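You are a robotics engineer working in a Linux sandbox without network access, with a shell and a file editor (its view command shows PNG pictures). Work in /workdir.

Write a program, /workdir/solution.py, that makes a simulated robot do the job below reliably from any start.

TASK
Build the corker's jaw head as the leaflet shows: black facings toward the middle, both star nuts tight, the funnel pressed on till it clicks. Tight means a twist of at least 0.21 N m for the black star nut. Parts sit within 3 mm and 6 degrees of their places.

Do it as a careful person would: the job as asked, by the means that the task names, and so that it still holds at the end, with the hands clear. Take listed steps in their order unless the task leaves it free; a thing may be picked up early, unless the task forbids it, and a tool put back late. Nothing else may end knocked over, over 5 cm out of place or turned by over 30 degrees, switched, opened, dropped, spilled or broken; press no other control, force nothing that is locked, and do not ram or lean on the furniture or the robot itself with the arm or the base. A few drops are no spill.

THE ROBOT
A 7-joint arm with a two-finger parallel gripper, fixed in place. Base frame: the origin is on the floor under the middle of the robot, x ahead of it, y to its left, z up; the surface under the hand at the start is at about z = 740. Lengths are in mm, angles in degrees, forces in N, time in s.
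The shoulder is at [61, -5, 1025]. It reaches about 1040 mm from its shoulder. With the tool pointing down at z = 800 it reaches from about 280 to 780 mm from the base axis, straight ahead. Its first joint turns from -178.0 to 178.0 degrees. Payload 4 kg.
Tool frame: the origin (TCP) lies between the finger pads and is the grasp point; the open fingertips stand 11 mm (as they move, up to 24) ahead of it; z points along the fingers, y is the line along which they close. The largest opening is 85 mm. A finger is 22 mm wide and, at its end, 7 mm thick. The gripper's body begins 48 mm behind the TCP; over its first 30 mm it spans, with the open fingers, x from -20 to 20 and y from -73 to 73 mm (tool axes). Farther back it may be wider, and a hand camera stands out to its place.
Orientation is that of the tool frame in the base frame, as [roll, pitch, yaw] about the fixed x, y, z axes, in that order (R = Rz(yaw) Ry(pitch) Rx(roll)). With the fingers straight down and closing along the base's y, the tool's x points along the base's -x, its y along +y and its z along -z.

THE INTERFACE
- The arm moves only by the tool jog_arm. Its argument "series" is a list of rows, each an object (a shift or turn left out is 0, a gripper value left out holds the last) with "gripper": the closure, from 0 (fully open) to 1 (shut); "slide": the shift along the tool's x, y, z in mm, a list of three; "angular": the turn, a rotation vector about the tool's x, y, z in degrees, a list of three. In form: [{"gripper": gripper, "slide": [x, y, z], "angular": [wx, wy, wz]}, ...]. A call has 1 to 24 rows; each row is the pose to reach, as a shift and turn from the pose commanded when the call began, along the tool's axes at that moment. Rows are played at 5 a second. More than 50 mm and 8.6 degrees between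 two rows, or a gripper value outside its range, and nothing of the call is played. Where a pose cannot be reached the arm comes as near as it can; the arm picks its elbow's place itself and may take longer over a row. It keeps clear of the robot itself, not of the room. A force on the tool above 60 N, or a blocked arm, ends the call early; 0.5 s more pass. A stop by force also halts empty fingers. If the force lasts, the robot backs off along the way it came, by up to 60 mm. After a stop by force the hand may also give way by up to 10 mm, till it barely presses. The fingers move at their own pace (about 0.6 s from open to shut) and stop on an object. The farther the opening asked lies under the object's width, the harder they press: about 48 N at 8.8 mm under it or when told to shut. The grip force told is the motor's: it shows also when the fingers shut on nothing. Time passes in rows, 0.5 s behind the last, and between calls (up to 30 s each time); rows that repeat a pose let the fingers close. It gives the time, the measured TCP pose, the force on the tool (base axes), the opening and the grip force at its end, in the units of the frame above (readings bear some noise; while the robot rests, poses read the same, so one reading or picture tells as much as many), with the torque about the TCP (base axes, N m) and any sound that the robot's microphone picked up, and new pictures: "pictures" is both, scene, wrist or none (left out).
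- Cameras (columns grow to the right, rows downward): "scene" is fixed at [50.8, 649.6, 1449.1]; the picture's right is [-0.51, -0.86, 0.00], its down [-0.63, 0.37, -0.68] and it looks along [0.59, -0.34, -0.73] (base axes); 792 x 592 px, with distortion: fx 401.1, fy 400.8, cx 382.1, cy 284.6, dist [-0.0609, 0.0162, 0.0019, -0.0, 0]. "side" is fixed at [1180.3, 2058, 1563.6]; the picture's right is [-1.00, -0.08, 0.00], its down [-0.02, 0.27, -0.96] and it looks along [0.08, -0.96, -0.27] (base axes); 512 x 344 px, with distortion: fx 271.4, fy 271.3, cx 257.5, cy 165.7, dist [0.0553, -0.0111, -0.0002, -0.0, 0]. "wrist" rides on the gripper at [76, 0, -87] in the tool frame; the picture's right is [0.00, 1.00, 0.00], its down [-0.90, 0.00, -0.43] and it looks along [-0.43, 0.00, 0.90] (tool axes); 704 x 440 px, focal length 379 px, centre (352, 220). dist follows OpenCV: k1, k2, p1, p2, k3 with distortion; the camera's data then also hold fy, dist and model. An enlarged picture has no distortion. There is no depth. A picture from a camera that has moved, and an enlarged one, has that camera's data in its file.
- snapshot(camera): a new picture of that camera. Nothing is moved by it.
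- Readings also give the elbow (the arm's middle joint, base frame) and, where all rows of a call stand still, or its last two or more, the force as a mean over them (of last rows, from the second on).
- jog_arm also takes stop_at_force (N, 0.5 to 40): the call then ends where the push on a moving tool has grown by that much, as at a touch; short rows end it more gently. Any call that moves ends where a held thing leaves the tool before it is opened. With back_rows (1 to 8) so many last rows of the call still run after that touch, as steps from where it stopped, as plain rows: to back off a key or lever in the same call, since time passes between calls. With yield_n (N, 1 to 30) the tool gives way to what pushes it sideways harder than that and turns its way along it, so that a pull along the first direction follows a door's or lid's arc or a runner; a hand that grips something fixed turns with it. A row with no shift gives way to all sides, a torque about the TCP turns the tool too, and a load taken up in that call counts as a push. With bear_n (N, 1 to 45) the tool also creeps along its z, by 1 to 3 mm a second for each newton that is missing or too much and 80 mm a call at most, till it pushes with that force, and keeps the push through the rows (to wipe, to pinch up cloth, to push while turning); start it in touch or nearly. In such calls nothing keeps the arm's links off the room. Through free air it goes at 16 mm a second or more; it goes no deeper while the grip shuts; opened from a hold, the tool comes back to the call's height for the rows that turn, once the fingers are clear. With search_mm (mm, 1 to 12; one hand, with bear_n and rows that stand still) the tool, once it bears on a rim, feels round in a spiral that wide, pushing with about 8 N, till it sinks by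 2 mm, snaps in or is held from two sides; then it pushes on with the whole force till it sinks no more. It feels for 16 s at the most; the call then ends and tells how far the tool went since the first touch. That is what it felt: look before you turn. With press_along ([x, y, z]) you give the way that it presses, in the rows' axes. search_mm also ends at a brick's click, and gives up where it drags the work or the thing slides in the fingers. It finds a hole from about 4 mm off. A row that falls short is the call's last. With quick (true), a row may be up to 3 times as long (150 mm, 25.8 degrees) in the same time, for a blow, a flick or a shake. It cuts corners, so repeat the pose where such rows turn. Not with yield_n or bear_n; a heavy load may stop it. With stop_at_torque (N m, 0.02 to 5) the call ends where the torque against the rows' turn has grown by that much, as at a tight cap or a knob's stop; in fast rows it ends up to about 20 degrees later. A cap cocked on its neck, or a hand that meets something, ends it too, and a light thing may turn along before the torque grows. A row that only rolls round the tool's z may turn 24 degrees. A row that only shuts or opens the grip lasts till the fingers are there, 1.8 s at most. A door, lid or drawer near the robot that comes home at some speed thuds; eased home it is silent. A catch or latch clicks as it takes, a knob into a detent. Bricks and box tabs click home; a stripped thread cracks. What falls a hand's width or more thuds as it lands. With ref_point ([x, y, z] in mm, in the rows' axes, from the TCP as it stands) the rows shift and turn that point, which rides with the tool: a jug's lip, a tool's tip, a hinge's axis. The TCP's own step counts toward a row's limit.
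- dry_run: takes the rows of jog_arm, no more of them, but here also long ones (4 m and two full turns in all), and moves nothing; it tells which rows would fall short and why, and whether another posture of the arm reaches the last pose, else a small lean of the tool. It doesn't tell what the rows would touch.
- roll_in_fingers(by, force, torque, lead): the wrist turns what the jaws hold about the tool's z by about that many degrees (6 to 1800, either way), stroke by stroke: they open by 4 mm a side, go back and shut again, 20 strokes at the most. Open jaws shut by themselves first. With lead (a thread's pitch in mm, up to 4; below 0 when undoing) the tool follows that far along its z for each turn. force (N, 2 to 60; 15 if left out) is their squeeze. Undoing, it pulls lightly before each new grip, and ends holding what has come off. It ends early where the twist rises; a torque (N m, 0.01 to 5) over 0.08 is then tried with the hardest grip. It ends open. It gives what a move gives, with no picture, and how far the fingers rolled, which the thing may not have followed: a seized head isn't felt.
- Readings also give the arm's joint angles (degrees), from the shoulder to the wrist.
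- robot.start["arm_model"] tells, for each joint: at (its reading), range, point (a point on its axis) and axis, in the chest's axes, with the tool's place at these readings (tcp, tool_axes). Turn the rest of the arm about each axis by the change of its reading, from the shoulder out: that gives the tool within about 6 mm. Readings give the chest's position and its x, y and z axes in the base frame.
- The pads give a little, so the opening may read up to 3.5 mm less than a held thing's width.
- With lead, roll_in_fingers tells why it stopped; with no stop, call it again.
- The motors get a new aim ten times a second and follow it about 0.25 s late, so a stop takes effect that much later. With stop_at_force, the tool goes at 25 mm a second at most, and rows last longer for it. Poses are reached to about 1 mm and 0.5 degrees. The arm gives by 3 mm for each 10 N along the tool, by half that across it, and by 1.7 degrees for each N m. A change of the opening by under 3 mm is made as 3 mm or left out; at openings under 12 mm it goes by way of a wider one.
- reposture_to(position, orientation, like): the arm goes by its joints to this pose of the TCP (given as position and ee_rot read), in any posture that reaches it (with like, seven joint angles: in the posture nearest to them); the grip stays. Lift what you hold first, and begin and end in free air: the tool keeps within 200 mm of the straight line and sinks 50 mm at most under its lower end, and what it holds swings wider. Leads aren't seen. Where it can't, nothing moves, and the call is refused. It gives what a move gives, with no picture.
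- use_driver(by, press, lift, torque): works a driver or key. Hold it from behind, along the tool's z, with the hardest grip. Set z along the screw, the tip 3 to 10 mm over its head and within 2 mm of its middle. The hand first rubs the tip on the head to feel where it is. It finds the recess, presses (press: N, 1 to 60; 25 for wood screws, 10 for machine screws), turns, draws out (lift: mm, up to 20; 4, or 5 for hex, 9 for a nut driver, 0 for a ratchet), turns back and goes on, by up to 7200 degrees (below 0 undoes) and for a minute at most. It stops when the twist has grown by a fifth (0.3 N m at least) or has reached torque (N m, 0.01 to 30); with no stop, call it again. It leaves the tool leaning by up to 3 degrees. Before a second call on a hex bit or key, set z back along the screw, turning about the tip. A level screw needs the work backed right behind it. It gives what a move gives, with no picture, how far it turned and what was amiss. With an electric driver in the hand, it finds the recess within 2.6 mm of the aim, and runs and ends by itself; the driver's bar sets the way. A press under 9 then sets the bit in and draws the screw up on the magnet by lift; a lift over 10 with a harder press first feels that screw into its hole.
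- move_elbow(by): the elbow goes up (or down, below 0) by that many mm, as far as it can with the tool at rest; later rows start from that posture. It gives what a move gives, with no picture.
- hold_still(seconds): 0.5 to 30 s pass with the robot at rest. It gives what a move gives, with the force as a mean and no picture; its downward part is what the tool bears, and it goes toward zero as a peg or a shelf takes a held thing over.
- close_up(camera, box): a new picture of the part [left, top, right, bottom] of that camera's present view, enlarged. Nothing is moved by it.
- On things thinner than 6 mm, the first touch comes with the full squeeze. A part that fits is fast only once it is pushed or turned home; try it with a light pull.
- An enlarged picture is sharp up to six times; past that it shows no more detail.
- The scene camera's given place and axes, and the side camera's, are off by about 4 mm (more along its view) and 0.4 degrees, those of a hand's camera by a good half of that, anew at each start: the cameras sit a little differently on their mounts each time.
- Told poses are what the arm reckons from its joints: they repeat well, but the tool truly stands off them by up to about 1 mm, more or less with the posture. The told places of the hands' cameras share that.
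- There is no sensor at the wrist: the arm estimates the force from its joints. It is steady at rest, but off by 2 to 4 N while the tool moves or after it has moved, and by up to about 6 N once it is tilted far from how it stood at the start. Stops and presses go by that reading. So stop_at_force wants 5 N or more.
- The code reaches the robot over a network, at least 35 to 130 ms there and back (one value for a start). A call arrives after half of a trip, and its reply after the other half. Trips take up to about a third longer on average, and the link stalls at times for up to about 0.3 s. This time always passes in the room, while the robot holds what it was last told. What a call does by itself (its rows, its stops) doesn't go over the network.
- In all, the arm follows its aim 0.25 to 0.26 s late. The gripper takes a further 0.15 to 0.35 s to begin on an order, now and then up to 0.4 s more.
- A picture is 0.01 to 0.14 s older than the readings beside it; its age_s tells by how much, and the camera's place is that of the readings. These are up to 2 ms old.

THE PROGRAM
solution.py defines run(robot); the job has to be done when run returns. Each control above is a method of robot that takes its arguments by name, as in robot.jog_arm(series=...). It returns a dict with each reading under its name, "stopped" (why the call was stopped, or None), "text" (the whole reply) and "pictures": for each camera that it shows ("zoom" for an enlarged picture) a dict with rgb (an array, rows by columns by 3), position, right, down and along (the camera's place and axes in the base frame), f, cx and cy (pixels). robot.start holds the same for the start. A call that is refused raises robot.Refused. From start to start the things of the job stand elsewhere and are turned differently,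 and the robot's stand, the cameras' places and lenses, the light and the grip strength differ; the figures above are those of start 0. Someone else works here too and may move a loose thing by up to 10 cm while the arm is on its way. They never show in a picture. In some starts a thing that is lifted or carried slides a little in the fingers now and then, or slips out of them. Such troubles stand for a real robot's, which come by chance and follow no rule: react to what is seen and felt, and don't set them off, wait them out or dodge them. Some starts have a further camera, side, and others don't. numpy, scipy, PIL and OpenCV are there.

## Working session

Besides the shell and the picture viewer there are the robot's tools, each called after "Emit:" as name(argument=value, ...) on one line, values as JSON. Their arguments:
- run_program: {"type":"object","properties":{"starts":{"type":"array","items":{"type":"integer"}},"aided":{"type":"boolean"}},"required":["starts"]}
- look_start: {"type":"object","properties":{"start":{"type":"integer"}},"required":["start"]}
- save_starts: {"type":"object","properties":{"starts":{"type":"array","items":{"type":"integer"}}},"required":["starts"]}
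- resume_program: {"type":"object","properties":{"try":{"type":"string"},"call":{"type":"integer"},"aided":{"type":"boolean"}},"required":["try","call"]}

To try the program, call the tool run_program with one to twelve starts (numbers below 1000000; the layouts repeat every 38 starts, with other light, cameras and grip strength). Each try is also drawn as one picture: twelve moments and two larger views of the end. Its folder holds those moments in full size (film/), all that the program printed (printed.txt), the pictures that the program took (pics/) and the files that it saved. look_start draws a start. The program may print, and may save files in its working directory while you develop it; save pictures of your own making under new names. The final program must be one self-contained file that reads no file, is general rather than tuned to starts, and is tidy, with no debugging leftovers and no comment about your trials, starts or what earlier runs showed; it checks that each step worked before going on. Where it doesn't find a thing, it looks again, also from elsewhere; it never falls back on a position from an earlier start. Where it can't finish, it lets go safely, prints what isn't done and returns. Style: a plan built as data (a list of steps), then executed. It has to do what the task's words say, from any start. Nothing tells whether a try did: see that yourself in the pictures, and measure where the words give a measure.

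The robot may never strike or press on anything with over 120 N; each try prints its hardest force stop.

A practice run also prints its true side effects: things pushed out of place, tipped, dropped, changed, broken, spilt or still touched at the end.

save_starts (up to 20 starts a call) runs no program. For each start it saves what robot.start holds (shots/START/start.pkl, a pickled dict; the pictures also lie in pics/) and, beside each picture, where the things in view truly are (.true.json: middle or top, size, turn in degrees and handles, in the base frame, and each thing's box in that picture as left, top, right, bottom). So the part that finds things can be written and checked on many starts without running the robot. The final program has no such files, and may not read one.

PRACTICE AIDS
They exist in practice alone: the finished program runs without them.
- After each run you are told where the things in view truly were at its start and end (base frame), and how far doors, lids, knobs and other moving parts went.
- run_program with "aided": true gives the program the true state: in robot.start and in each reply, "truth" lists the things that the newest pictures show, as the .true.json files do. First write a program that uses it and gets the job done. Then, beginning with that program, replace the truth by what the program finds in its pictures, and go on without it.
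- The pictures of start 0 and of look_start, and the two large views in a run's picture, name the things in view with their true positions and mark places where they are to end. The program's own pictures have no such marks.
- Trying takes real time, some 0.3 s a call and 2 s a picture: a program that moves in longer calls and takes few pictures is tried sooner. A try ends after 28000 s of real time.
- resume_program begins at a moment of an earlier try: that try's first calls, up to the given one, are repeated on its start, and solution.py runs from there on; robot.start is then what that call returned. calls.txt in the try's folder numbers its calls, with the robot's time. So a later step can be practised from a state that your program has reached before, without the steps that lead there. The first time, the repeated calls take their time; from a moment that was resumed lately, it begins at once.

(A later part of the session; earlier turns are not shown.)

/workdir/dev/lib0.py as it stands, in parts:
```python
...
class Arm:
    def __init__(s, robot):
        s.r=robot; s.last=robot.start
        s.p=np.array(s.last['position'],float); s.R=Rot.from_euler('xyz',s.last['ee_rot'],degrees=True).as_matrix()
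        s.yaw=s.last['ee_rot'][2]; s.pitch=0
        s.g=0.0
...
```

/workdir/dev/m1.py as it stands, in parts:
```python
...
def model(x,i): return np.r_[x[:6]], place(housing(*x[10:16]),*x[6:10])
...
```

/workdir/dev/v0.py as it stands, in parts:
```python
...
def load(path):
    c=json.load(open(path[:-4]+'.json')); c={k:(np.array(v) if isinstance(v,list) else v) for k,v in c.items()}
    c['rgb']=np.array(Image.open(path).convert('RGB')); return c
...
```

View /workdir/pics/m.png

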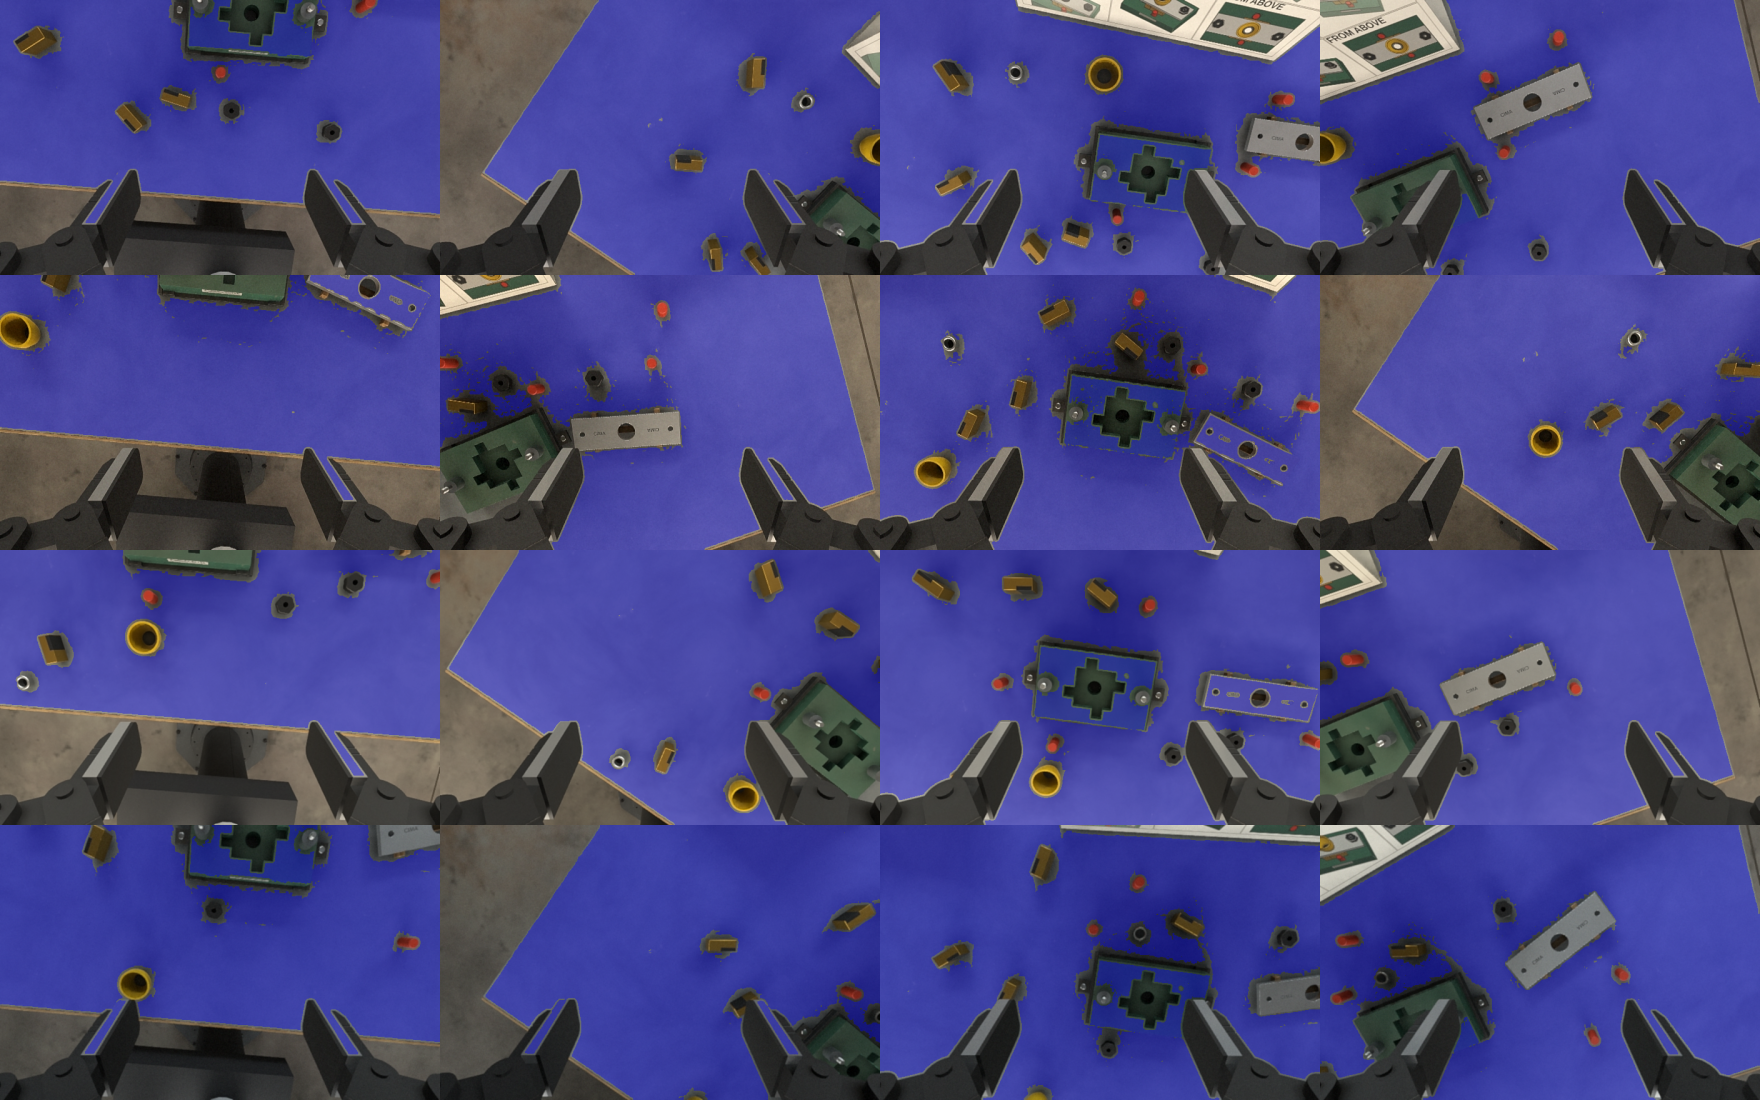

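```bash
cd /workdir; cat > dev/p1_geometry.py <<'EOF'
"""Builds the corker's jaw head: bush, four jaws, four springs, cover, two star nuts, funnel.

Everything is found with the hand camera, by fitting edge models of the parts to its pictures.
Poses are 4 x 4 matrices in the base frame; lengths are in mm, angles in degrees.
"""
from dataclasses import dataclass
from functools import cached_property

import cv2
import numpy as np
from numpy.linalg import inv, norm
from scipy.optimize import least_squares
from scipy.spatial.transform import Rotation


class Trouble(Exception):
    """A try at a step went wrong; the step may be tried again."""


class GiveUp(Exception):
    """The job cannot be finished."""


# ---------------------------------------------------------------- poses

def shift(x=0.0, y=0.0, z=0.0):
    pose = np.eye(4)
    pose[:3, 3] = x, y, z
    return pose


def turn(x=0.0, y=0.0, z=0.0):
    """The turn by a rotation vector."""
    pose = np.eye(4)
    pose[:3, :3] = Rotation.from_rotvec([x, y, z], degrees=True).as_matrix()
    return pose


def turn_of(pose):
    return Rotation.from_matrix(pose[:3, :3]).as_rotvec(degrees=True)


def apply(pose, points):
    return np.asarray(points, float) @ pose[:3, :3].T + pose[:3, 3]


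def nudged(pose, step):
    """The pose shifted by step[:3] and turned about its own origin by step[3:], in the outer axes."""
    return shift(*(pose[:3, 3] + step[:3])) @ turn(*step[3:6]) @ shift(*-pose[:3, 3]) @ pose


def at_height(pose, z):
    return shift(z=z - pose[2, 3]) @ pose


def heading(vector):
    return np.degrees(np.arctan2(vector[1], vector[0]))


def wrap(angle):
    return (angle + 180.0) % 360.0 - 180.0


def apart(a, b):
    """Level distance between two poses."""
    return norm(a[:2, 3] - b[:2, 3])


def fingers_down(yaw, lean=0.0):
    """Tool orientation with the camera toward yaw and the fingers leaning that way by lean."""
    return turn(z=yaw) @ turn(x=180) @ turn(y=lean)


def grid(*axes):
    return np.stack(np.meshgrid(*axes, indexing="ij"), -1).reshape(-1, len(axes))


# ---------------------------------------------------------------- edge models
# A model has one row for each sample on an edge: place, direction, the normals of the two faces
# that meet there, and a flag for edges that show only where they form the outline.

X, Y, Z = np.eye(3)


def line(a, b, face=Z, other=Z, outline=False, pitch=2.0):
    a, b = np.array(a, float), np.array(b, float)
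    count = int(np.clip(norm(b - a) / pitch, 2, 24))
    margin = min(0.3, 1.5 / norm(b - a))
    places = a + np.linspace(margin, 1 - margin, count)[:, None] * (b - a)
    return np.hstack([places, np.tile([*(b - a) / norm(b - a), *face, *other, outline], (count, 1))])


def outline(corners, z):
    return np.vstack([line((*a, z), (*b, z)) for a, b in zip(corners, corners[1:])])


def ring(radius, z, face=(0, 1), other=(0, 1), only_outline=False, x=0.0, y=0.0):
    """A level circle; its faces' normals are given as (outward, upward)."""
    angle = np.linspace(0, 2 * np.pi, int(np.clip(4 * radius, 24, 60)), endpoint=False)
    out = np.stack([np.cos(angle), np.sin(angle), 0 * angle], 1)
    return np.hstack([radius * out + [x, y, z], np.cross(Z, out), face[0] * out + face[1] * Z,
                      other[0] * out + other[1] * Z, np.full((len(angle), 1), only_outline)])


def moved(pose, edges):
    turned = [edges[:, i:i + 3] @ pose[:3, :3].T for i in (3, 6, 9)]
    return np.hstack([apply(pose, edges[:, :3]), *turned, edges[:, 12:]])


def lathe(profile, creases=()):
    """A turned body from its (radius, z) profile, foot first; creases lists its sharp corners."""
    slopes = [(z1 - z0, r0 - r1) for (r0, z0), (r1, z1) in zip(profile, profile[1:])]
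    normals = [(0, -1), *(np.array(slope) / norm(slope) for slope in slopes), (0, 1)]
    rings = [ring(r, z, normals[i], normals[i + 1], i not in creases) for i, (r, z) in enumerate(profile)]
    flanks = []
    for (r0, z0), (r1, z1), (out, up) in zip(profile, profile[1:], normals[1:]):
        if z1 - z0 > 3:
            sides = [apply(turn(z=half), (out, 0, up)) for half in (-2.5, 2.5)]
            flank = line((r0, 0, z0), (r1, 0, z1), *sides, outline=True)
            flanks += [moved(turn(z=angle), flank) for angle in range(0, 360, 5)]
    return np.vstack(rings + flanks)


def prism(corners, half_height, only_outline=False):
    """An upright prism over a counter-clockwise polygon."""
    corners = [np.array([*corner, 0.0]) for corner in corners]
    sides = list(zip(corners, corners[1:] + corners[:1]))
    normals = [np.cross(b - a, Z) / norm(b - a) for a, b in sides]
    up, edges = half_height * Z, []
    for i, (a, b) in enumerate(sides):
        edges += [line(a + up, b + up, normals[i], Z, only_outline),
                  line(a - up, b - up, normals[i], -Z, only_outline),
                  line(a - up, a + up, normals[i], normals[i - 1], only_outline)]
    return np.vstack(edges)


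def block(x, y, z):
    return prism([(x, -y), (x, y), (-x, y), (-x, -y)], z)


def both_ends(edges):
    return np.vstack([edges, moved(turn(x=180), edges)])


def jaw_edges():
    """The black facing lies on the -y side, toward the +x end."""
    top = outline([(-2.8, -9), (-2.8, -3.1), (21.6, -3.1)], 15)
    under = moved(shift(z=-30), top) * np.r_[np.ones(6), -np.ones(6), 1]
    return np.vstack([block(21.9, 9, 15), top, under, line((-2.8, -9.2, -15), (-2.8, -9.2, 15), -Y, -Y)])


def nut_edges():
    corners = [apply(turn(z=angle), 15.1 * X)[:2] for angle in range(0, 360, 60)]
    return np.vstack([prism(corners, 7.0, only_outline=True), both_ends(ring(4.2, 8))])


def housing_edges():
    """The top face with its pocket; the origin lies in the middle of that face."""
    side = outline([(31.5, -31.5), (31.5, 0.5), (48.3, 0.5), (48.3, 17.5), (31.5, 17.5), (31.5, 31.5)], 0)
    rim = outline([(58, -93), (58, 93), (-58, 93), (-58, -93), (58, -93)], 0)
    return np.vstack([rim, ring(11.9, FLOOR), *(moved(turn(z=90 * k), side) for k in range(4))])


# Heights over the housing's top face, and the studs' distance from its middle.
TABLE, FLOOR, DECK, LID, STUD_TIP = -35.0, -14.0, 16.0, 24.0, 32.0
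STUD = 76.0
NOMINAL_TABLE = 740.0


@dataclass(frozen=True, eq=False)
class Kind:
    """A kind of part. Its frame lies in its middle, z up as it is built in."""
    name: str
    colour: str     # the kind of blob that gives it away
    count: int
    half: tuple     # half its size
    period: float   # it looks the same after this turn about z; 0 if it is round
    width: float    # where the fingers hold it, along its y
    squeeze: float  # how far under that width the fingers are sent
    edges: np.ndarray


BUSH = Kind("outlet bush", "dark", 1, (11.5, 11.5, 6), 0, 23.0, 9.0, np.vstack([
    lathe([(10.8, -6), (11.5, -5.3), (11.5, 5.3), (10.8, 6)]), both_ends(ring(7.95, 5.3))]))
JAW = Kind("jaw", "yellow", 4, (22, 9, 15), 360, 18.2, 9.0, jaw_edges())
SPRING = Kind("spring", "red", 4, (8, 8, 14), 0, 16.0, 6.0,
              lathe([(6.9, -14), (8, -12.9), (8, 12.9), (6.9, 14)]))
COVER = Kind("cover", "dark", 1, (92, 28, 4), 180, 56.0, 9.0, np.vstack([
    block(92, 28, 4), both_ends(np.vstack([ring(15.1, 4), ring(4.4, 4, x=STUD), ring(4.4, 4, x=-STUD)]))]))
NUT = Kind("star nut", "dark", 2, (15, 13.2, 8), 60, 26.4, 9.0, nut_edges())
FUNNEL = Kind("funnel", "yellow", 1, (25, 25, 17), 0, 50.0, 6.0, np.vstack([
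    lathe([(15, -17), (15, -10), (25, 7), (25, 17)], creases=(3,)), ring(22, 17)]))
KINDS = (BUSH, JAW, SPRING, COVER, NUT, FUNNEL)
HOUSING_EDGES = housing_edges()


# ---------------------------------------------------------------- the hand

def tip_reach(opening):
    """How far the fingertips stand ahead of the TCP; they swing forward as they close."""
    return np.sqrt(57.5 ** 2 - (opening / 2 - 5.5) ** 2) - 33.3


def hand_boxes(opening):
    """(low, high) corners, in tool axes, of the boxes that make up fingers, body and camera."""
    side, tip = opening / 2, tip_reach(opening)
    finger = [((-11, side, tip - 38), (11, side + 7, tip)),
              ((-10, side, tip - 38), (10, side + 14, tip - 5)),
              ((-19, side, tip - 62), (19, side + 33, tip - 36)),
              ((-19, 0, -100), (19, 75, -52))]
    mirrored = [((a[0], -b[1], a[2]), (b[0], -a[1], b[2])) for a, b in finger]
    rest = [((-56, -45, -220), (40, 45, -80)), ((40, -45, -180), (97, 45, -82))]
    return np.array(finger + mirrored + rest, float)


def hand_points(opening):
    return np.vstack([grid(*(np.linspace(a, b, int(np.clip((b - a) / 7, 2, 5))) for a, b in zip(*box)))
                      for box in hand_boxes(opening)])


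def crosses(eye, points, boxes):
    """For each point, whether the line of sight to it passes through one of the boxes."""
    ray = (points - eye)[:, None, None, :]
    cuts = (boxes - eye) / np.where(abs(ray) < 1e-6, 1e-6, ray)
    enter, leave = cuts.min(2).max(-1), cuts.max(2).min(-1)
    return ((enter < leave) & (enter < 1) & (leave > 0)).any(1)

EOF
cat > dev/p2_view.py <<'EOF'

# ---------------------------------------------------------------- pictures

class View:
    """A picture of the hand camera, with the tool's pose and opening when it was taken."""

    def __init__(self, picture, tool, opening, mount):
        self.rgb, self.tool, self.opening = picture["rgb"], tool, opening
        self.size = np.array(self.rgb.shape[1::-1])
        self.f, self.centre = picture["f"], np.array([picture["cx"], picture["cy"]]) - 0.5
        self.told = shift(*picture["position"])
        axes = np.stack([picture["right"], picture["down"], picture["along"]], 1)
        self.told[:3, :3] = Rotation.from_matrix(axes).as_matrix()
        self.remount(mount)

    def remount(self, mount):
        """Corrects the told camera pose by the error of the camera's mount."""
        self.camera = self.told @ mount
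        self.eye = self.camera[:3, 3]

    def pixels(self, points):
        local = (np.asarray(points, float) - self.eye) @ self.camera[:3, :3]
        return self.centre + self.f * local[..., :2] / np.maximum(local[..., 2:], 1.0)

    def on_level(self, pixels, z):
        flat = (np.asarray(pixels, float) - self.centre) / self.f
        rays = np.concatenate([flat, np.ones_like(flat[..., :1])], -1) @ self.camera[:3, :3].T
        return self.eye + rays * (z - self.eye[2]) / np.minimum(rays[..., 2:], -0.05)

    def scale(self, point):
        """Pixels for each mm at that point."""
        return self.f / max((point - self.eye) @ self.camera[:3, 2], 1.0)

    def shows(self, points, border=4):
        """Which points lie in the picture and are not hidden by the fingers."""
        pixels, to_tool = self.pixels(points), inv(self.tool)
        inside = ((pixels > border) & (pixels < self.size - 1 - border)).all(1)
        fingers = hand_boxes(self.opening)[:8] + np.array([[[-1, -0.5, -1], [1, 0.5, 1]]])
        return inside & ~crosses(apply(to_tool, self.eye), apply(to_tool, points), fingers)

    def facing(self, edges):
        """The placed edges that the camera can see."""
        toward = self.eye - edges[:, :3]
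        first, second = (toward * edges[:, 6:9]).sum(1) > 0, (toward * edges[:, 9:12]).sum(1) > 0
        return np.where(edges[:, 12] > 0, first != second, first | second)

    def visible(self, edges):
        keep = self.facing(edges)
        keep[keep] = self.shows(edges[keep, :3])
        return keep

    def trace(self, edges):
        """Pixels of placed edges, and their directions in the picture."""
        pixels = self.pixels(edges[:, :3])
        along = self.pixels(edges[:, :3] + 0.1 * edges[:, 3:6]) - pixels
        return pixels, along / np.maximum(norm(along, axis=1, keepdims=True), 1e-9)

    @cached_property
    def tone(self):
        return np.log(cv2.GaussianBlur(self.rgb.astype(np.float32), (0, 0), 0.8) + 12)

    def edge_field(self, shrink):
        """Edge strength and doubled edge angle as a complex picture, shrunk by that factor."""
        tone = cv2.resize(self.tone, None, fx=shrink, fy=shrink, interpolation=cv2.INTER_AREA)
        slope = (cv2.Sobel(tone, cv2.CV_32F, 1, 0) + 1j * cv2.Sobel(tone, cv2.CV_32F, 0, 1)) / 8
        return (slope ** 2).mean(2) / ((abs(slope) ** 2).mean(2) + 0.04 ** 2)

    def snap_to_edges(self, edges, reach):
        """For placed edges, the picture's edge within reach pixels: its pixel, normal and strength."""
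        pixels, along = self.trace(edges)
        normal = along[:, ::-1] * [-1, 1]
        steps = np.arange(-reach - 1.5, reach + 1.6, 0.5)
        profile = 0
        for aside in (-2, -1, 0, 1, 2):
            spots = (pixels + aside * along)[:, None] + normal[:, None] * steps[:, None]
            profile = profile + cv2.remap(self.tone, spots.astype(np.float32), None, cv2.INTER_CUBIC,
                                          borderMode=cv2.BORDER_REPLICATE) / 5
        slope, steps = norm(profile[:, 2:] - profile[:, :-2], axis=2), steps[2:-2]
        before, here, after = slope[:, :-2], slope[:, 1:-1], slope[:, 2:]
        peaks = np.where((here >= before) & (here >= after), here, 0)
        best = np.argmax(np.sqrt(peaks) * np.exp(-0.5 * (steps / reach) ** 2), axis=1)
        before, here, after, peak = (v[np.arange(len(best)), best] for v in (before, here, after, peaks))
        offset = steps[best] + 0.25 * np.clip((before - after) / np.minimum(before - 2 * here + after, -1e-9), -1, 1)
        return pixels + normal * offset[:, None], normal, peak

    def match(self, edges):
        """The share of the placed edges that the picture bears out."""
        expected = self.facing(edges).sum()
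        edges = edges[self.visible(edges)]
        if len(edges) < 12:
            return 0.0
        slack = max(0.9, 0.4 * self.scale(edges[:, :3].mean(0)))
        found, _, strength = self.snap_to_edges(edges, slack + 1)
        close = norm(found - self.pixels(edges[:, :3]), axis=1) < slack
        return np.sum(close * np.clip(strength / WEAK_EDGE - 1, 0, 1)) / max(len(edges), 0.4 * expected)


WEAK_EDGE = 0.022
ON_LEVEL = (10, 10, 0, 0, 0, 20)


def sweep(view, model, poses, reach):
    """The poses, each slid on its level by up to reach mm to where it fits best, best first."""
    middle = poses[0][:3, 3]
    shrink = min(1.0, 1.6 / view.scale(middle))
    field = view.edge_field(shrink)
    span = int(np.ceil(reach * view.scale(middle) * shrink))
    field = np.pad(field, span + 1)
    slides = grid(np.arange(-span, span + 1), np.arange(-span, span + 1))
    ranked = []
    for pose in poses:
        edges = moved(pose, model)
        edges = edges[view.visible(edges)]
        if len(edges) < 12:
            continue
        pixels, along = view.trace(edges[::1 + len(edges) // 130])
        cells = np.rint((pixels + 0.5) * shrink - 0.5).astype(int) + span + 1
        seen = field[cells[:, 1] + slides[:, 1:], cells[:, 0] + slides[:, :1]]
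        scores = -(seen @ (along[:, 0] - 1j * along[:, 1]) ** 2).real / (len(cells) + 10)
        best = np.argmax(scores)
        place = view.on_level(view.pixels(pose[:3, 3]) + slides[best] / shrink, pose[2, 3])
        ranked.append((scores[best], shift(*(place - pose[:3, 3])) @ pose))
    return [pose for _, pose in sorted(ranked, key=lambda pair: -pair[0])]


def solve(views, model, arrange, doubt, reaches=(1.6, 0.8, 0.5)):
    """Fits numbers, near zero within doubt, so that the model meets the edges in all views.

    arrange(numbers, view) gives the model's pose for that view; reaches are the search widths in mm.
    """
    doubt = np.array(doubt, float)
    free = doubt > 0
    numbers = np.zeros(len(doubt))

    def misfit(values):
        numbers[free] = values
        errors = [((view.pixels(apply(arrange(numbers, view), points)) - found) * normal).sum(1) / slack
                  for view, points, found, normal, slack in pairs]
        errors = np.concatenate(errors)
        return np.r_[np.sign(errors) * np.sqrt(np.log1p(errors ** 2)), 2 * values / doubt[free]]

    for reach in reaches:
        pairs = []
        for view in views:
            edges = moved(arrange(numbers, view), model)
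            keep = view.visible(edges)
            if keep.sum() >= 12:
                width = max(2.0, reach * view.scale(edges[keep, :3].mean(0)))
                found, normal, strength = view.snap_to_edges(edges[keep], width)
                good = strength > 1.5 * WEAK_EDGE
                pairs.append((view, model[keep, :3][good], found[good], normal[good], max(0.6, width / 4)))
        if pairs:
            numbers[free] = least_squares(misfit, numbers[free], diff_step=None, max_nfev=15).x
    return numbers


def refine(views, model, pose, doubt=ON_LEVEL, axes=np.eye(4)):
    """The model's pose fitted to the views, and how well it matches. doubt is meant in the given axes."""
    local = inv(axes) @ pose
    numbers = solve(views, model, lambda step, view: axes @ nudged(local, step), doubt)
    pose = axes @ nudged(local, numbers)
    return pose, np.mean([view.match(moved(pose, model)) for view in views])


def find(view, model, poses, reach, tries=3):
    """The best fit that any of the rough poses leads to."""
    fits = [refine([view], model, pose) for pose in sweep(view, model, poses, reach)[:tries]]
    return max(fits, key=lambda fit: fit[1], default=(poses[0], 0.0))


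def table_mask(view):
    """The table is the largest stretch of the picture without edges."""
    tone = cv2.GaussianBlur(view.tone, (0, 0), 0.9)
    slope = np.sqrt((cv2.Sobel(tone, cv2.CV_32F, 1, 0) ** 2 + cv2.Sobel(tone, cv2.CV_32F, 0, 1) ** 2).mean(2)) / 8
    edges = cv2.morphologyEx((slope > max(0.02, 3.3 * np.median(slope))).astype(np.uint8),
                             cv2.MORPH_CLOSE, np.ones((3, 3)))
    _, labels, stats, _ = cv2.connectedComponentsWithStats(1 - edges, connectivity=4)
    return labels == 1 + np.argmax(stats[1:, cv2.CC_STAT_AREA])


def blobs(view, table, z):
    """(colour, place at height z, area in mm2) of the patches that stand out from the table."""
    smooth = cv2.GaussianBlur(view.rgb.astype(np.float32), (0, 0), 1.0) + 4
    red, green, blue = np.moveaxis(smooth / np.median(smooth[table], axis=0), 2, 0)
    scale = view.scale(view.on_level(view.centre, z))
    masks = {"red": (red > 1.9 * green) & (red > 1.9 * blue),
             "yellow": (green > 1.45 * blue) & (red > 1.8 * blue) & (red < 1.9 * green),
             "green": (green > 1.1 * red) & (2 * green > 1.13 * (red + blue))}
    light = cv2.resize(cv2.medianBlur(cv2.resize(view.rgb[..., 1], None, fx=0.25, fy=0.25), 2 * int(9 * scale) + 1),
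                       tuple(view.size))
    near = cv2.dilate(smooth[..., 1], np.ones((2 * int(9 * scale) + 1,) * 2))
    masks["dark"] = ((smooth[..., 1] < 0.72 * light) & (smooth[..., 1] < 0.62 * near)
                     & ~(masks["red"] | masks["yellow"] | masks["green"]))
    off_table = cv2.distanceTransform((~table).astype(np.uint8), cv2.DIST_L2, 3) / scale
    found = []
    for colour, mask in masks.items():
        mask = cv2.morphologyEx(mask.astype(np.uint8), cv2.MORPH_OPEN, np.ones((2 * int(2 * scale) + 1,) * 2))
        count, labels, stats, middles = cv2.connectedComponentsWithStats(mask)
        for label in range(1, count):
            place = view.on_level(middles[label], z)
            if off_table[labels == label].min() < (30 if colour == "dark" else 18):
                found.append((colour, place, stats[label, cv2.CC_STAT_AREA] / view.scale(place) ** 2))
    return found

EOF
cat > dev/t.py <<'EOF'
import sys,json,glob,time,os
sys.path.insert(0,'/workdir/dev')
from PIL import Image
exec(''.join(open(f'/workdir/dev/{n}').read() for n in ('p1_geometry.py','p2_view.py')))
np.set_printoptions(precision=2,suppress=True,linewidth=170)
CAM=np.eye(4); CAM[:3,:3]=np.array([[0,1,0],[-0.9032,0,-0.4293],[-0.4293,0,0.9032]]).T; CAM[:3,3]=[76.3,0,-86.6]
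def loadv(path,opening=85.,mount=np.eye(4)):
    c=json.load(open(path[:-4]+'.json')); c['rgb']=np.array(Image.open(path).convert('RGB'))
    v=View(c,np.eye(4),opening,mount); v.tool=v.told@inv(CAM); return v
def overlay(v,E,im=None,col=(255,0,255)):
    im=v.rgb.copy() if im is None else im
    for u in v.pixels(E[v.visible(E),:3]): cv2.circle(im,tuple(np.rint(u).astype(int)),1,col,-1)
    return im
def sheet(ims,cols,out='/workdir/pics/m.png',sc=1):
    ims=[cv2.resize(i,None,fx=sc,fy=sc,interpolation=cv2.INTER_AREA) for i in ims]
    ims+= [ims[0]*0]*(-len(ims)%cols)
    Image.fromarray(np.concatenate([np.concatenate(ims[i:i+cols],1) for i in range(0,len(ims),cols)])).save(out)
NAME={'outlet bush':BUSH,'brass corker jaw':JAW,'red jaw spring':SPRING,'jaw cover':COVER,'black star nut':NUT,'cork guide funnel':FUNNEL}
EOF
cat > dev/d2.py <<'EOF'
from t import *
import collections
ar=collections.defaultdict(list); miss=collections.Counter(); tot=collections.Counter(); fp=collections.Counter(); sc=collections.defaultdict(list); off=collections.defaultdict(list)
for d in sorted(glob.glob('/workdir/runs/008_start*')):
    T=json.load(open(d+'/truth.json'))
    H=[t for t in T if t['name']=='jaw housing'][0]['centre']
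    for f in sorted(glob.glob(d+'/pics/*wrist.png')):
        v=loadv(f); tm=table_mask(v); B=blobs(v,tm,755); used=set()
        for t in T:
            if t['name'] not in NAME: continue
            k=NAME[t['name']]; P=shift(*t['centre'])@turn(z=t['yaw'])
            if not v.shows(apply(P,grid(*[(-h,h) for h in k.half]))).all(): continue
            tot[k.name]+=1
            c=[(norm(b[1][:2]-P[:2,3]),i) for i,b in enumerate(B) if b[0]==k.colour]
            if not c or min(c)[0]>14: miss[k.name]+=1; print('miss',f[14:],k.name,t['centre']); continue
            i=min(c)[1]; ar[k.name].append(B[i][2]); off[k.name].append(min(c)[0])
        for b in B:
            if b[0]=='green':
                if norm(b[1][:2]-H[:2])>110: ar['badgreen'].append(b[2])
                elif v.shows(np.array([H]))[0]: ar['green'].append(b[2])
            elif min(norm(b[1][:2]-t['centre'][:2]) for t in T)>30 and (abs(b[1][:2]-H[:2])>[75,125]).any() and v.shows(b[1][None])[0] and 40<b[2]<3000: fp[b[0]]+=1
print(tot,miss,fp)
for k in ar: print(k,np.percentile(ar[k],[0,5,50,95,100]).round(),np.percentile(off[k] or [0],[50,95,100]))
EOF
cd dev; time python3 d2.py
```

```text
miss 008_start12/pics/000_wrist.png outlet bush [676.0, 29.0, 746.0]
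miss 008_start12/pics/000_wrist.png spring [672.0, 107.0, 754.0]
miss 008_start3/pics/000_wrist.png jaw [594.0, 568.0, 755.0]
miss 008_start3/pics/000_wrist.png jaw [417.0, 267.0, 755.0]
miss 008_start3/pics/000_wrist.png spring [516.0, 276.0, 754.0]
miss 008_start3/pics/000_wrist.png funnel [567.0, 451.0, 757.0]
Counter({'spring': 138, 'jaw': 113, 'star nut': 72, 'outlet bush': 34, 'funnel': 24, 'cover': 21}) Counter({'spring': 2, 'jaw': 2, 'outlet bush': 1, 'funnel': 1}) Counter({'dark': 287, 'yellow': 3})
outlet bush [105. 120. 154. 171. 180.] [3.54 8.51 8.87]
spring [194. 227. 353. 483. 526.] [2.82 5.5  7.27]
cover [358. 440. 588. 676. 681.] [2.6  6.5  7.07]
green [    9.    15. 19994. 23871. 24166.] [0. 0. 0.]
badgreen [  12.   50.  630.  989. 1128.] [0. 0. 0.]
jaw [ 666.  704.  892. 1486. 1591.] [3.23 6.8  8.84]
star nut [138. 368. 606. 741. 779.] [ 3.91  9.45 11.35]
funnel [1941. 1970. 2242. 2630. 2673.] [ 6.02 10.88 12.15]
real	0m4.759s
user	0m4.454s
sys	0m0.601s
```

```bash
cd /workdir/dev; cat > d3.py <<'EOF'
from t import *
import collections
sc=collections.defaultdict(list); err=collections.defaultdict(list); ims=[]
AREA={BUSH:(60,450),JAW:(350,2000),SPRING:(100,700),COVER:(250,900),NUT:(100,1200),FUNNEL:(1200,3200)}
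t0=time.time(); n=0
for d in sorted(glob.glob('/workdir/runs/008_start*')):
    T=json.load(open(d+'/truth.json'))
    H=[t for t in T if t['name']=='jaw housing'][0]['centre']
    for f in sorted(glob.glob(d+'/pics/*wrist.png'))[1:]:
        v=loadv(f); tm=table_mask(v); B=blobs(v,tm,755); n+=1
        for col,p,a in B:
            if (abs(p[:2]-H[:2])<[66,112]).all(): continue
            if not v.shows(p+grid((-8,8),(-8,8),(0,))).all(): continue
            for k in KINDS:
                if k.colour!=col or not AREA[k][0]<a<AREA[k][1]: continue
                z=756 if k is COVER else 740+k.half[2]
                poses=[shift(p[0],p[1],z)@turn(z=y) for y in np.arange(0,k.period or 1,4 if k is COVER else 10)]
                P,s=find(v,k.edges,poses,13)
                tr=[t for t in T if NAME.get(t['name']) is k and norm(P[:2,3]-t['centre'][:2])<6]
                real=[t for t in T if NAME.get(t['name']) is k and norm(p[:2]-t['centre'][:2])<13]
                if tr:
                    dy=wrap((heading(P[:,0])-tr[0]['yaw'])*360/k.period)*k.period/360 if k.period else 0
                    sc[k.name,'T'].append(s); err[k.name].append([norm(P[:2,3]-tr[0]['centre'][:2]),dy])
                    if abs(dy)>12 and k is not NUT: print('yaw',f[14:],k.name,dy,s)
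                else:
                    sc[k.name,'F'].append(s)
                    if real: print('lost',f[14:],k.name,real[0]['centre'],P[:3,3],s)
for k in sorted(sc): print(k,len(sc[k]),np.percentile(sc[k],[0,5,25,50,75,95,100]))
for k in err: print(k,np.percentile(err[k],[5,25,50,75,95],axis=0).T.ravel())
print((time.time()-t0)/n)
EOF
time python3 d3.py
```

```text
lost 008_start1/pics/008_wrist.png jaw [824.0, 240.0, 755.0] [829.8  237.53 755.  ] 0.84070796
lost 008_start11/pics/002_wrist.png star nut [494.0, -55.0, 748.0] [492.57 -48.36 748.  ] 0.6375
lost 008_start11/pics/003_wrist.png star nut [436.0, -279.0, 748.0] [ 437.55 -272.2   748.  ] 0.5875
lost 008_start11/pics/006_wrist.png star nut [494.0, -55.0, 748.0] [497.85 -59.84 748.  ] 0.625
lost 008_start11/pics/009_wrist.png spring [695.0, 109.0, 754.0] [695.02 116.45 754.  ] 0.71428573
yaw 008_start12/pics/006_wrist.png jaw 178.9094412227501 0.73165864
yaw 008_start12/pics/009_wrist.png jaw -178.22237203686495 0.62205994
yaw 008_start15/pics/004_wrist.png jaw 176.74475518346838 0.67058825
lost 008_start2/pics/005_wrist.png funnel [477.0, 362.0, 757.0] [476.41 354.91 757.  ] 0.591623
lost 008_start2/pics/008_wrist.png jaw [734.0, 58.0, 755.0] [731.22  51.01 755.  ] 0.75838923
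lost 008_start2/pics/009_wrist.png funnel [477.0, 362.0, 757.0] [480.29 356.27 757.  ] 0.5430108
yaw 008_start2/pics/011_wrist.png jaw -178.65803917876602 0.69147784
lost 008_start3/pics/002_wrist.png spring [516.0, 276.0, 754.0] [509.45 276.55 754.  ] 0.9285714
lost 008_start3/pics/002_wrist.png spring [480.0, -68.0, 754.0] [475.52 -60.97 754.  ] 0.23636363
lost 008_start3/pics/002_wrist.png outlet bush [494.0, 157.0, 746.0] [488.67 160.27 746.  ] 0.53370494
lost 008_start3/pics/008_wrist.png spring [790.0, -24.0, 754.0] [785.63 -18.72 754.  ] 0.78571427
lost 008_start3/pics/009_wrist.png spring [682.0, 23.0, 754.0] [678.33  29.54 754.  ] 0.4107143
lost 008_start3/pics/009_wrist.png jaw [820.0, 116.0, 755.0] [813.32 121.2  755.  ] 0.64634144
lost 008_start3/pics/009_wrist.png star nut [729.0, 118.0, 748.0] [723.39 122.98 748.  ] 0.65
yaw 008_start4/pics/005_wrist.png jaw 178.25996453479615 0.6544672
yaw 008_start4/pics/005_wrist.png jaw -179.73693842418857 0.7031003
yaw 008_start5/pics/002_wrist.png jaw -179.3321024920594 0.53026843
yaw 008_start5/pics/008_wrist.png jaw -178.08166840851473 0.6809843
yaw 008_start5/pics/009_wrist.png jaw 178.7493348277801 0.9756098
lost 008_start9/pics/011_wrist.png jaw [336.0, 222.0, 755.0] [337.87 228.09 755.  ] 0.65254235
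('cover', 'F') 151 [0.04 0.16 0.22 0.27 0.34 0.45 0.51]
('cover', 'T') 23 [0.54 0.56 0.6  0.68 0.74 0.82 0.85]
('funnel', 'F') 20 [0.19 0.19 0.28 0.32 0.36 0.55 0.59]
('funnel', 'T') 26 [0.42 0.52 0.56 0.64 0.68 0.72 0.72]
('jaw', 'F') 9 [0.53 0.55 0.58 0.65 0.7  0.81 0.84]
('jaw', 'T') 105 [0.53 0.59 0.68 0.73 0.8  0.91 0.98]
('outlet bush', 'F') 251 [0.09 0.22 0.34 0.42 0.49 0.61 0.8 ]
('outlet bush', 'T') 37 [0.39 0.47 0.51 0.62 0.68 0.78 0.82]
('spring', 'F') 5 [0.24 0.27 0.41 0.71 0.79 0.9  0.93]
('spring', 'T') 113 [0.21 0.44 0.8  0.89 0.98 1.   1.  ]
('star nut', 'F') 284 [0.25 0.33 0.44 0.51 0.57 0.66 0.74]
('star nut', 'T') 69 [0.4  0.45 0.51 0.56 0.62 0.75 0.85]
spring [0.89 1.65 2.75 3.77 5.5  0.   0.   0.   0.   0.  ]
jaw [ 0.92  1.59  2.51  3.73  5.15 -4.39 -1.49  0.05  0.99  3.83]
star nut [  0.94   1.66   2.76   3.98   5.45 -10.81  -3.39  -0.4    5.62  17.15]
outlet bush [0.86 1.42 2.56 3.39 5.69 0.   0.   0.   0.   0.  ]
funnel [0.85 2.29 3.39 4.17 5.28 0.   0.   0.   0.   0.  ]
cover [ 0.91  1.76  3.04  4.31  5.11 -0.25 -0.09  0.04  0.24  0.35]
1.147807366318173
real	1m23.034s
user	2m41.416s
sys	0m2.971s
```

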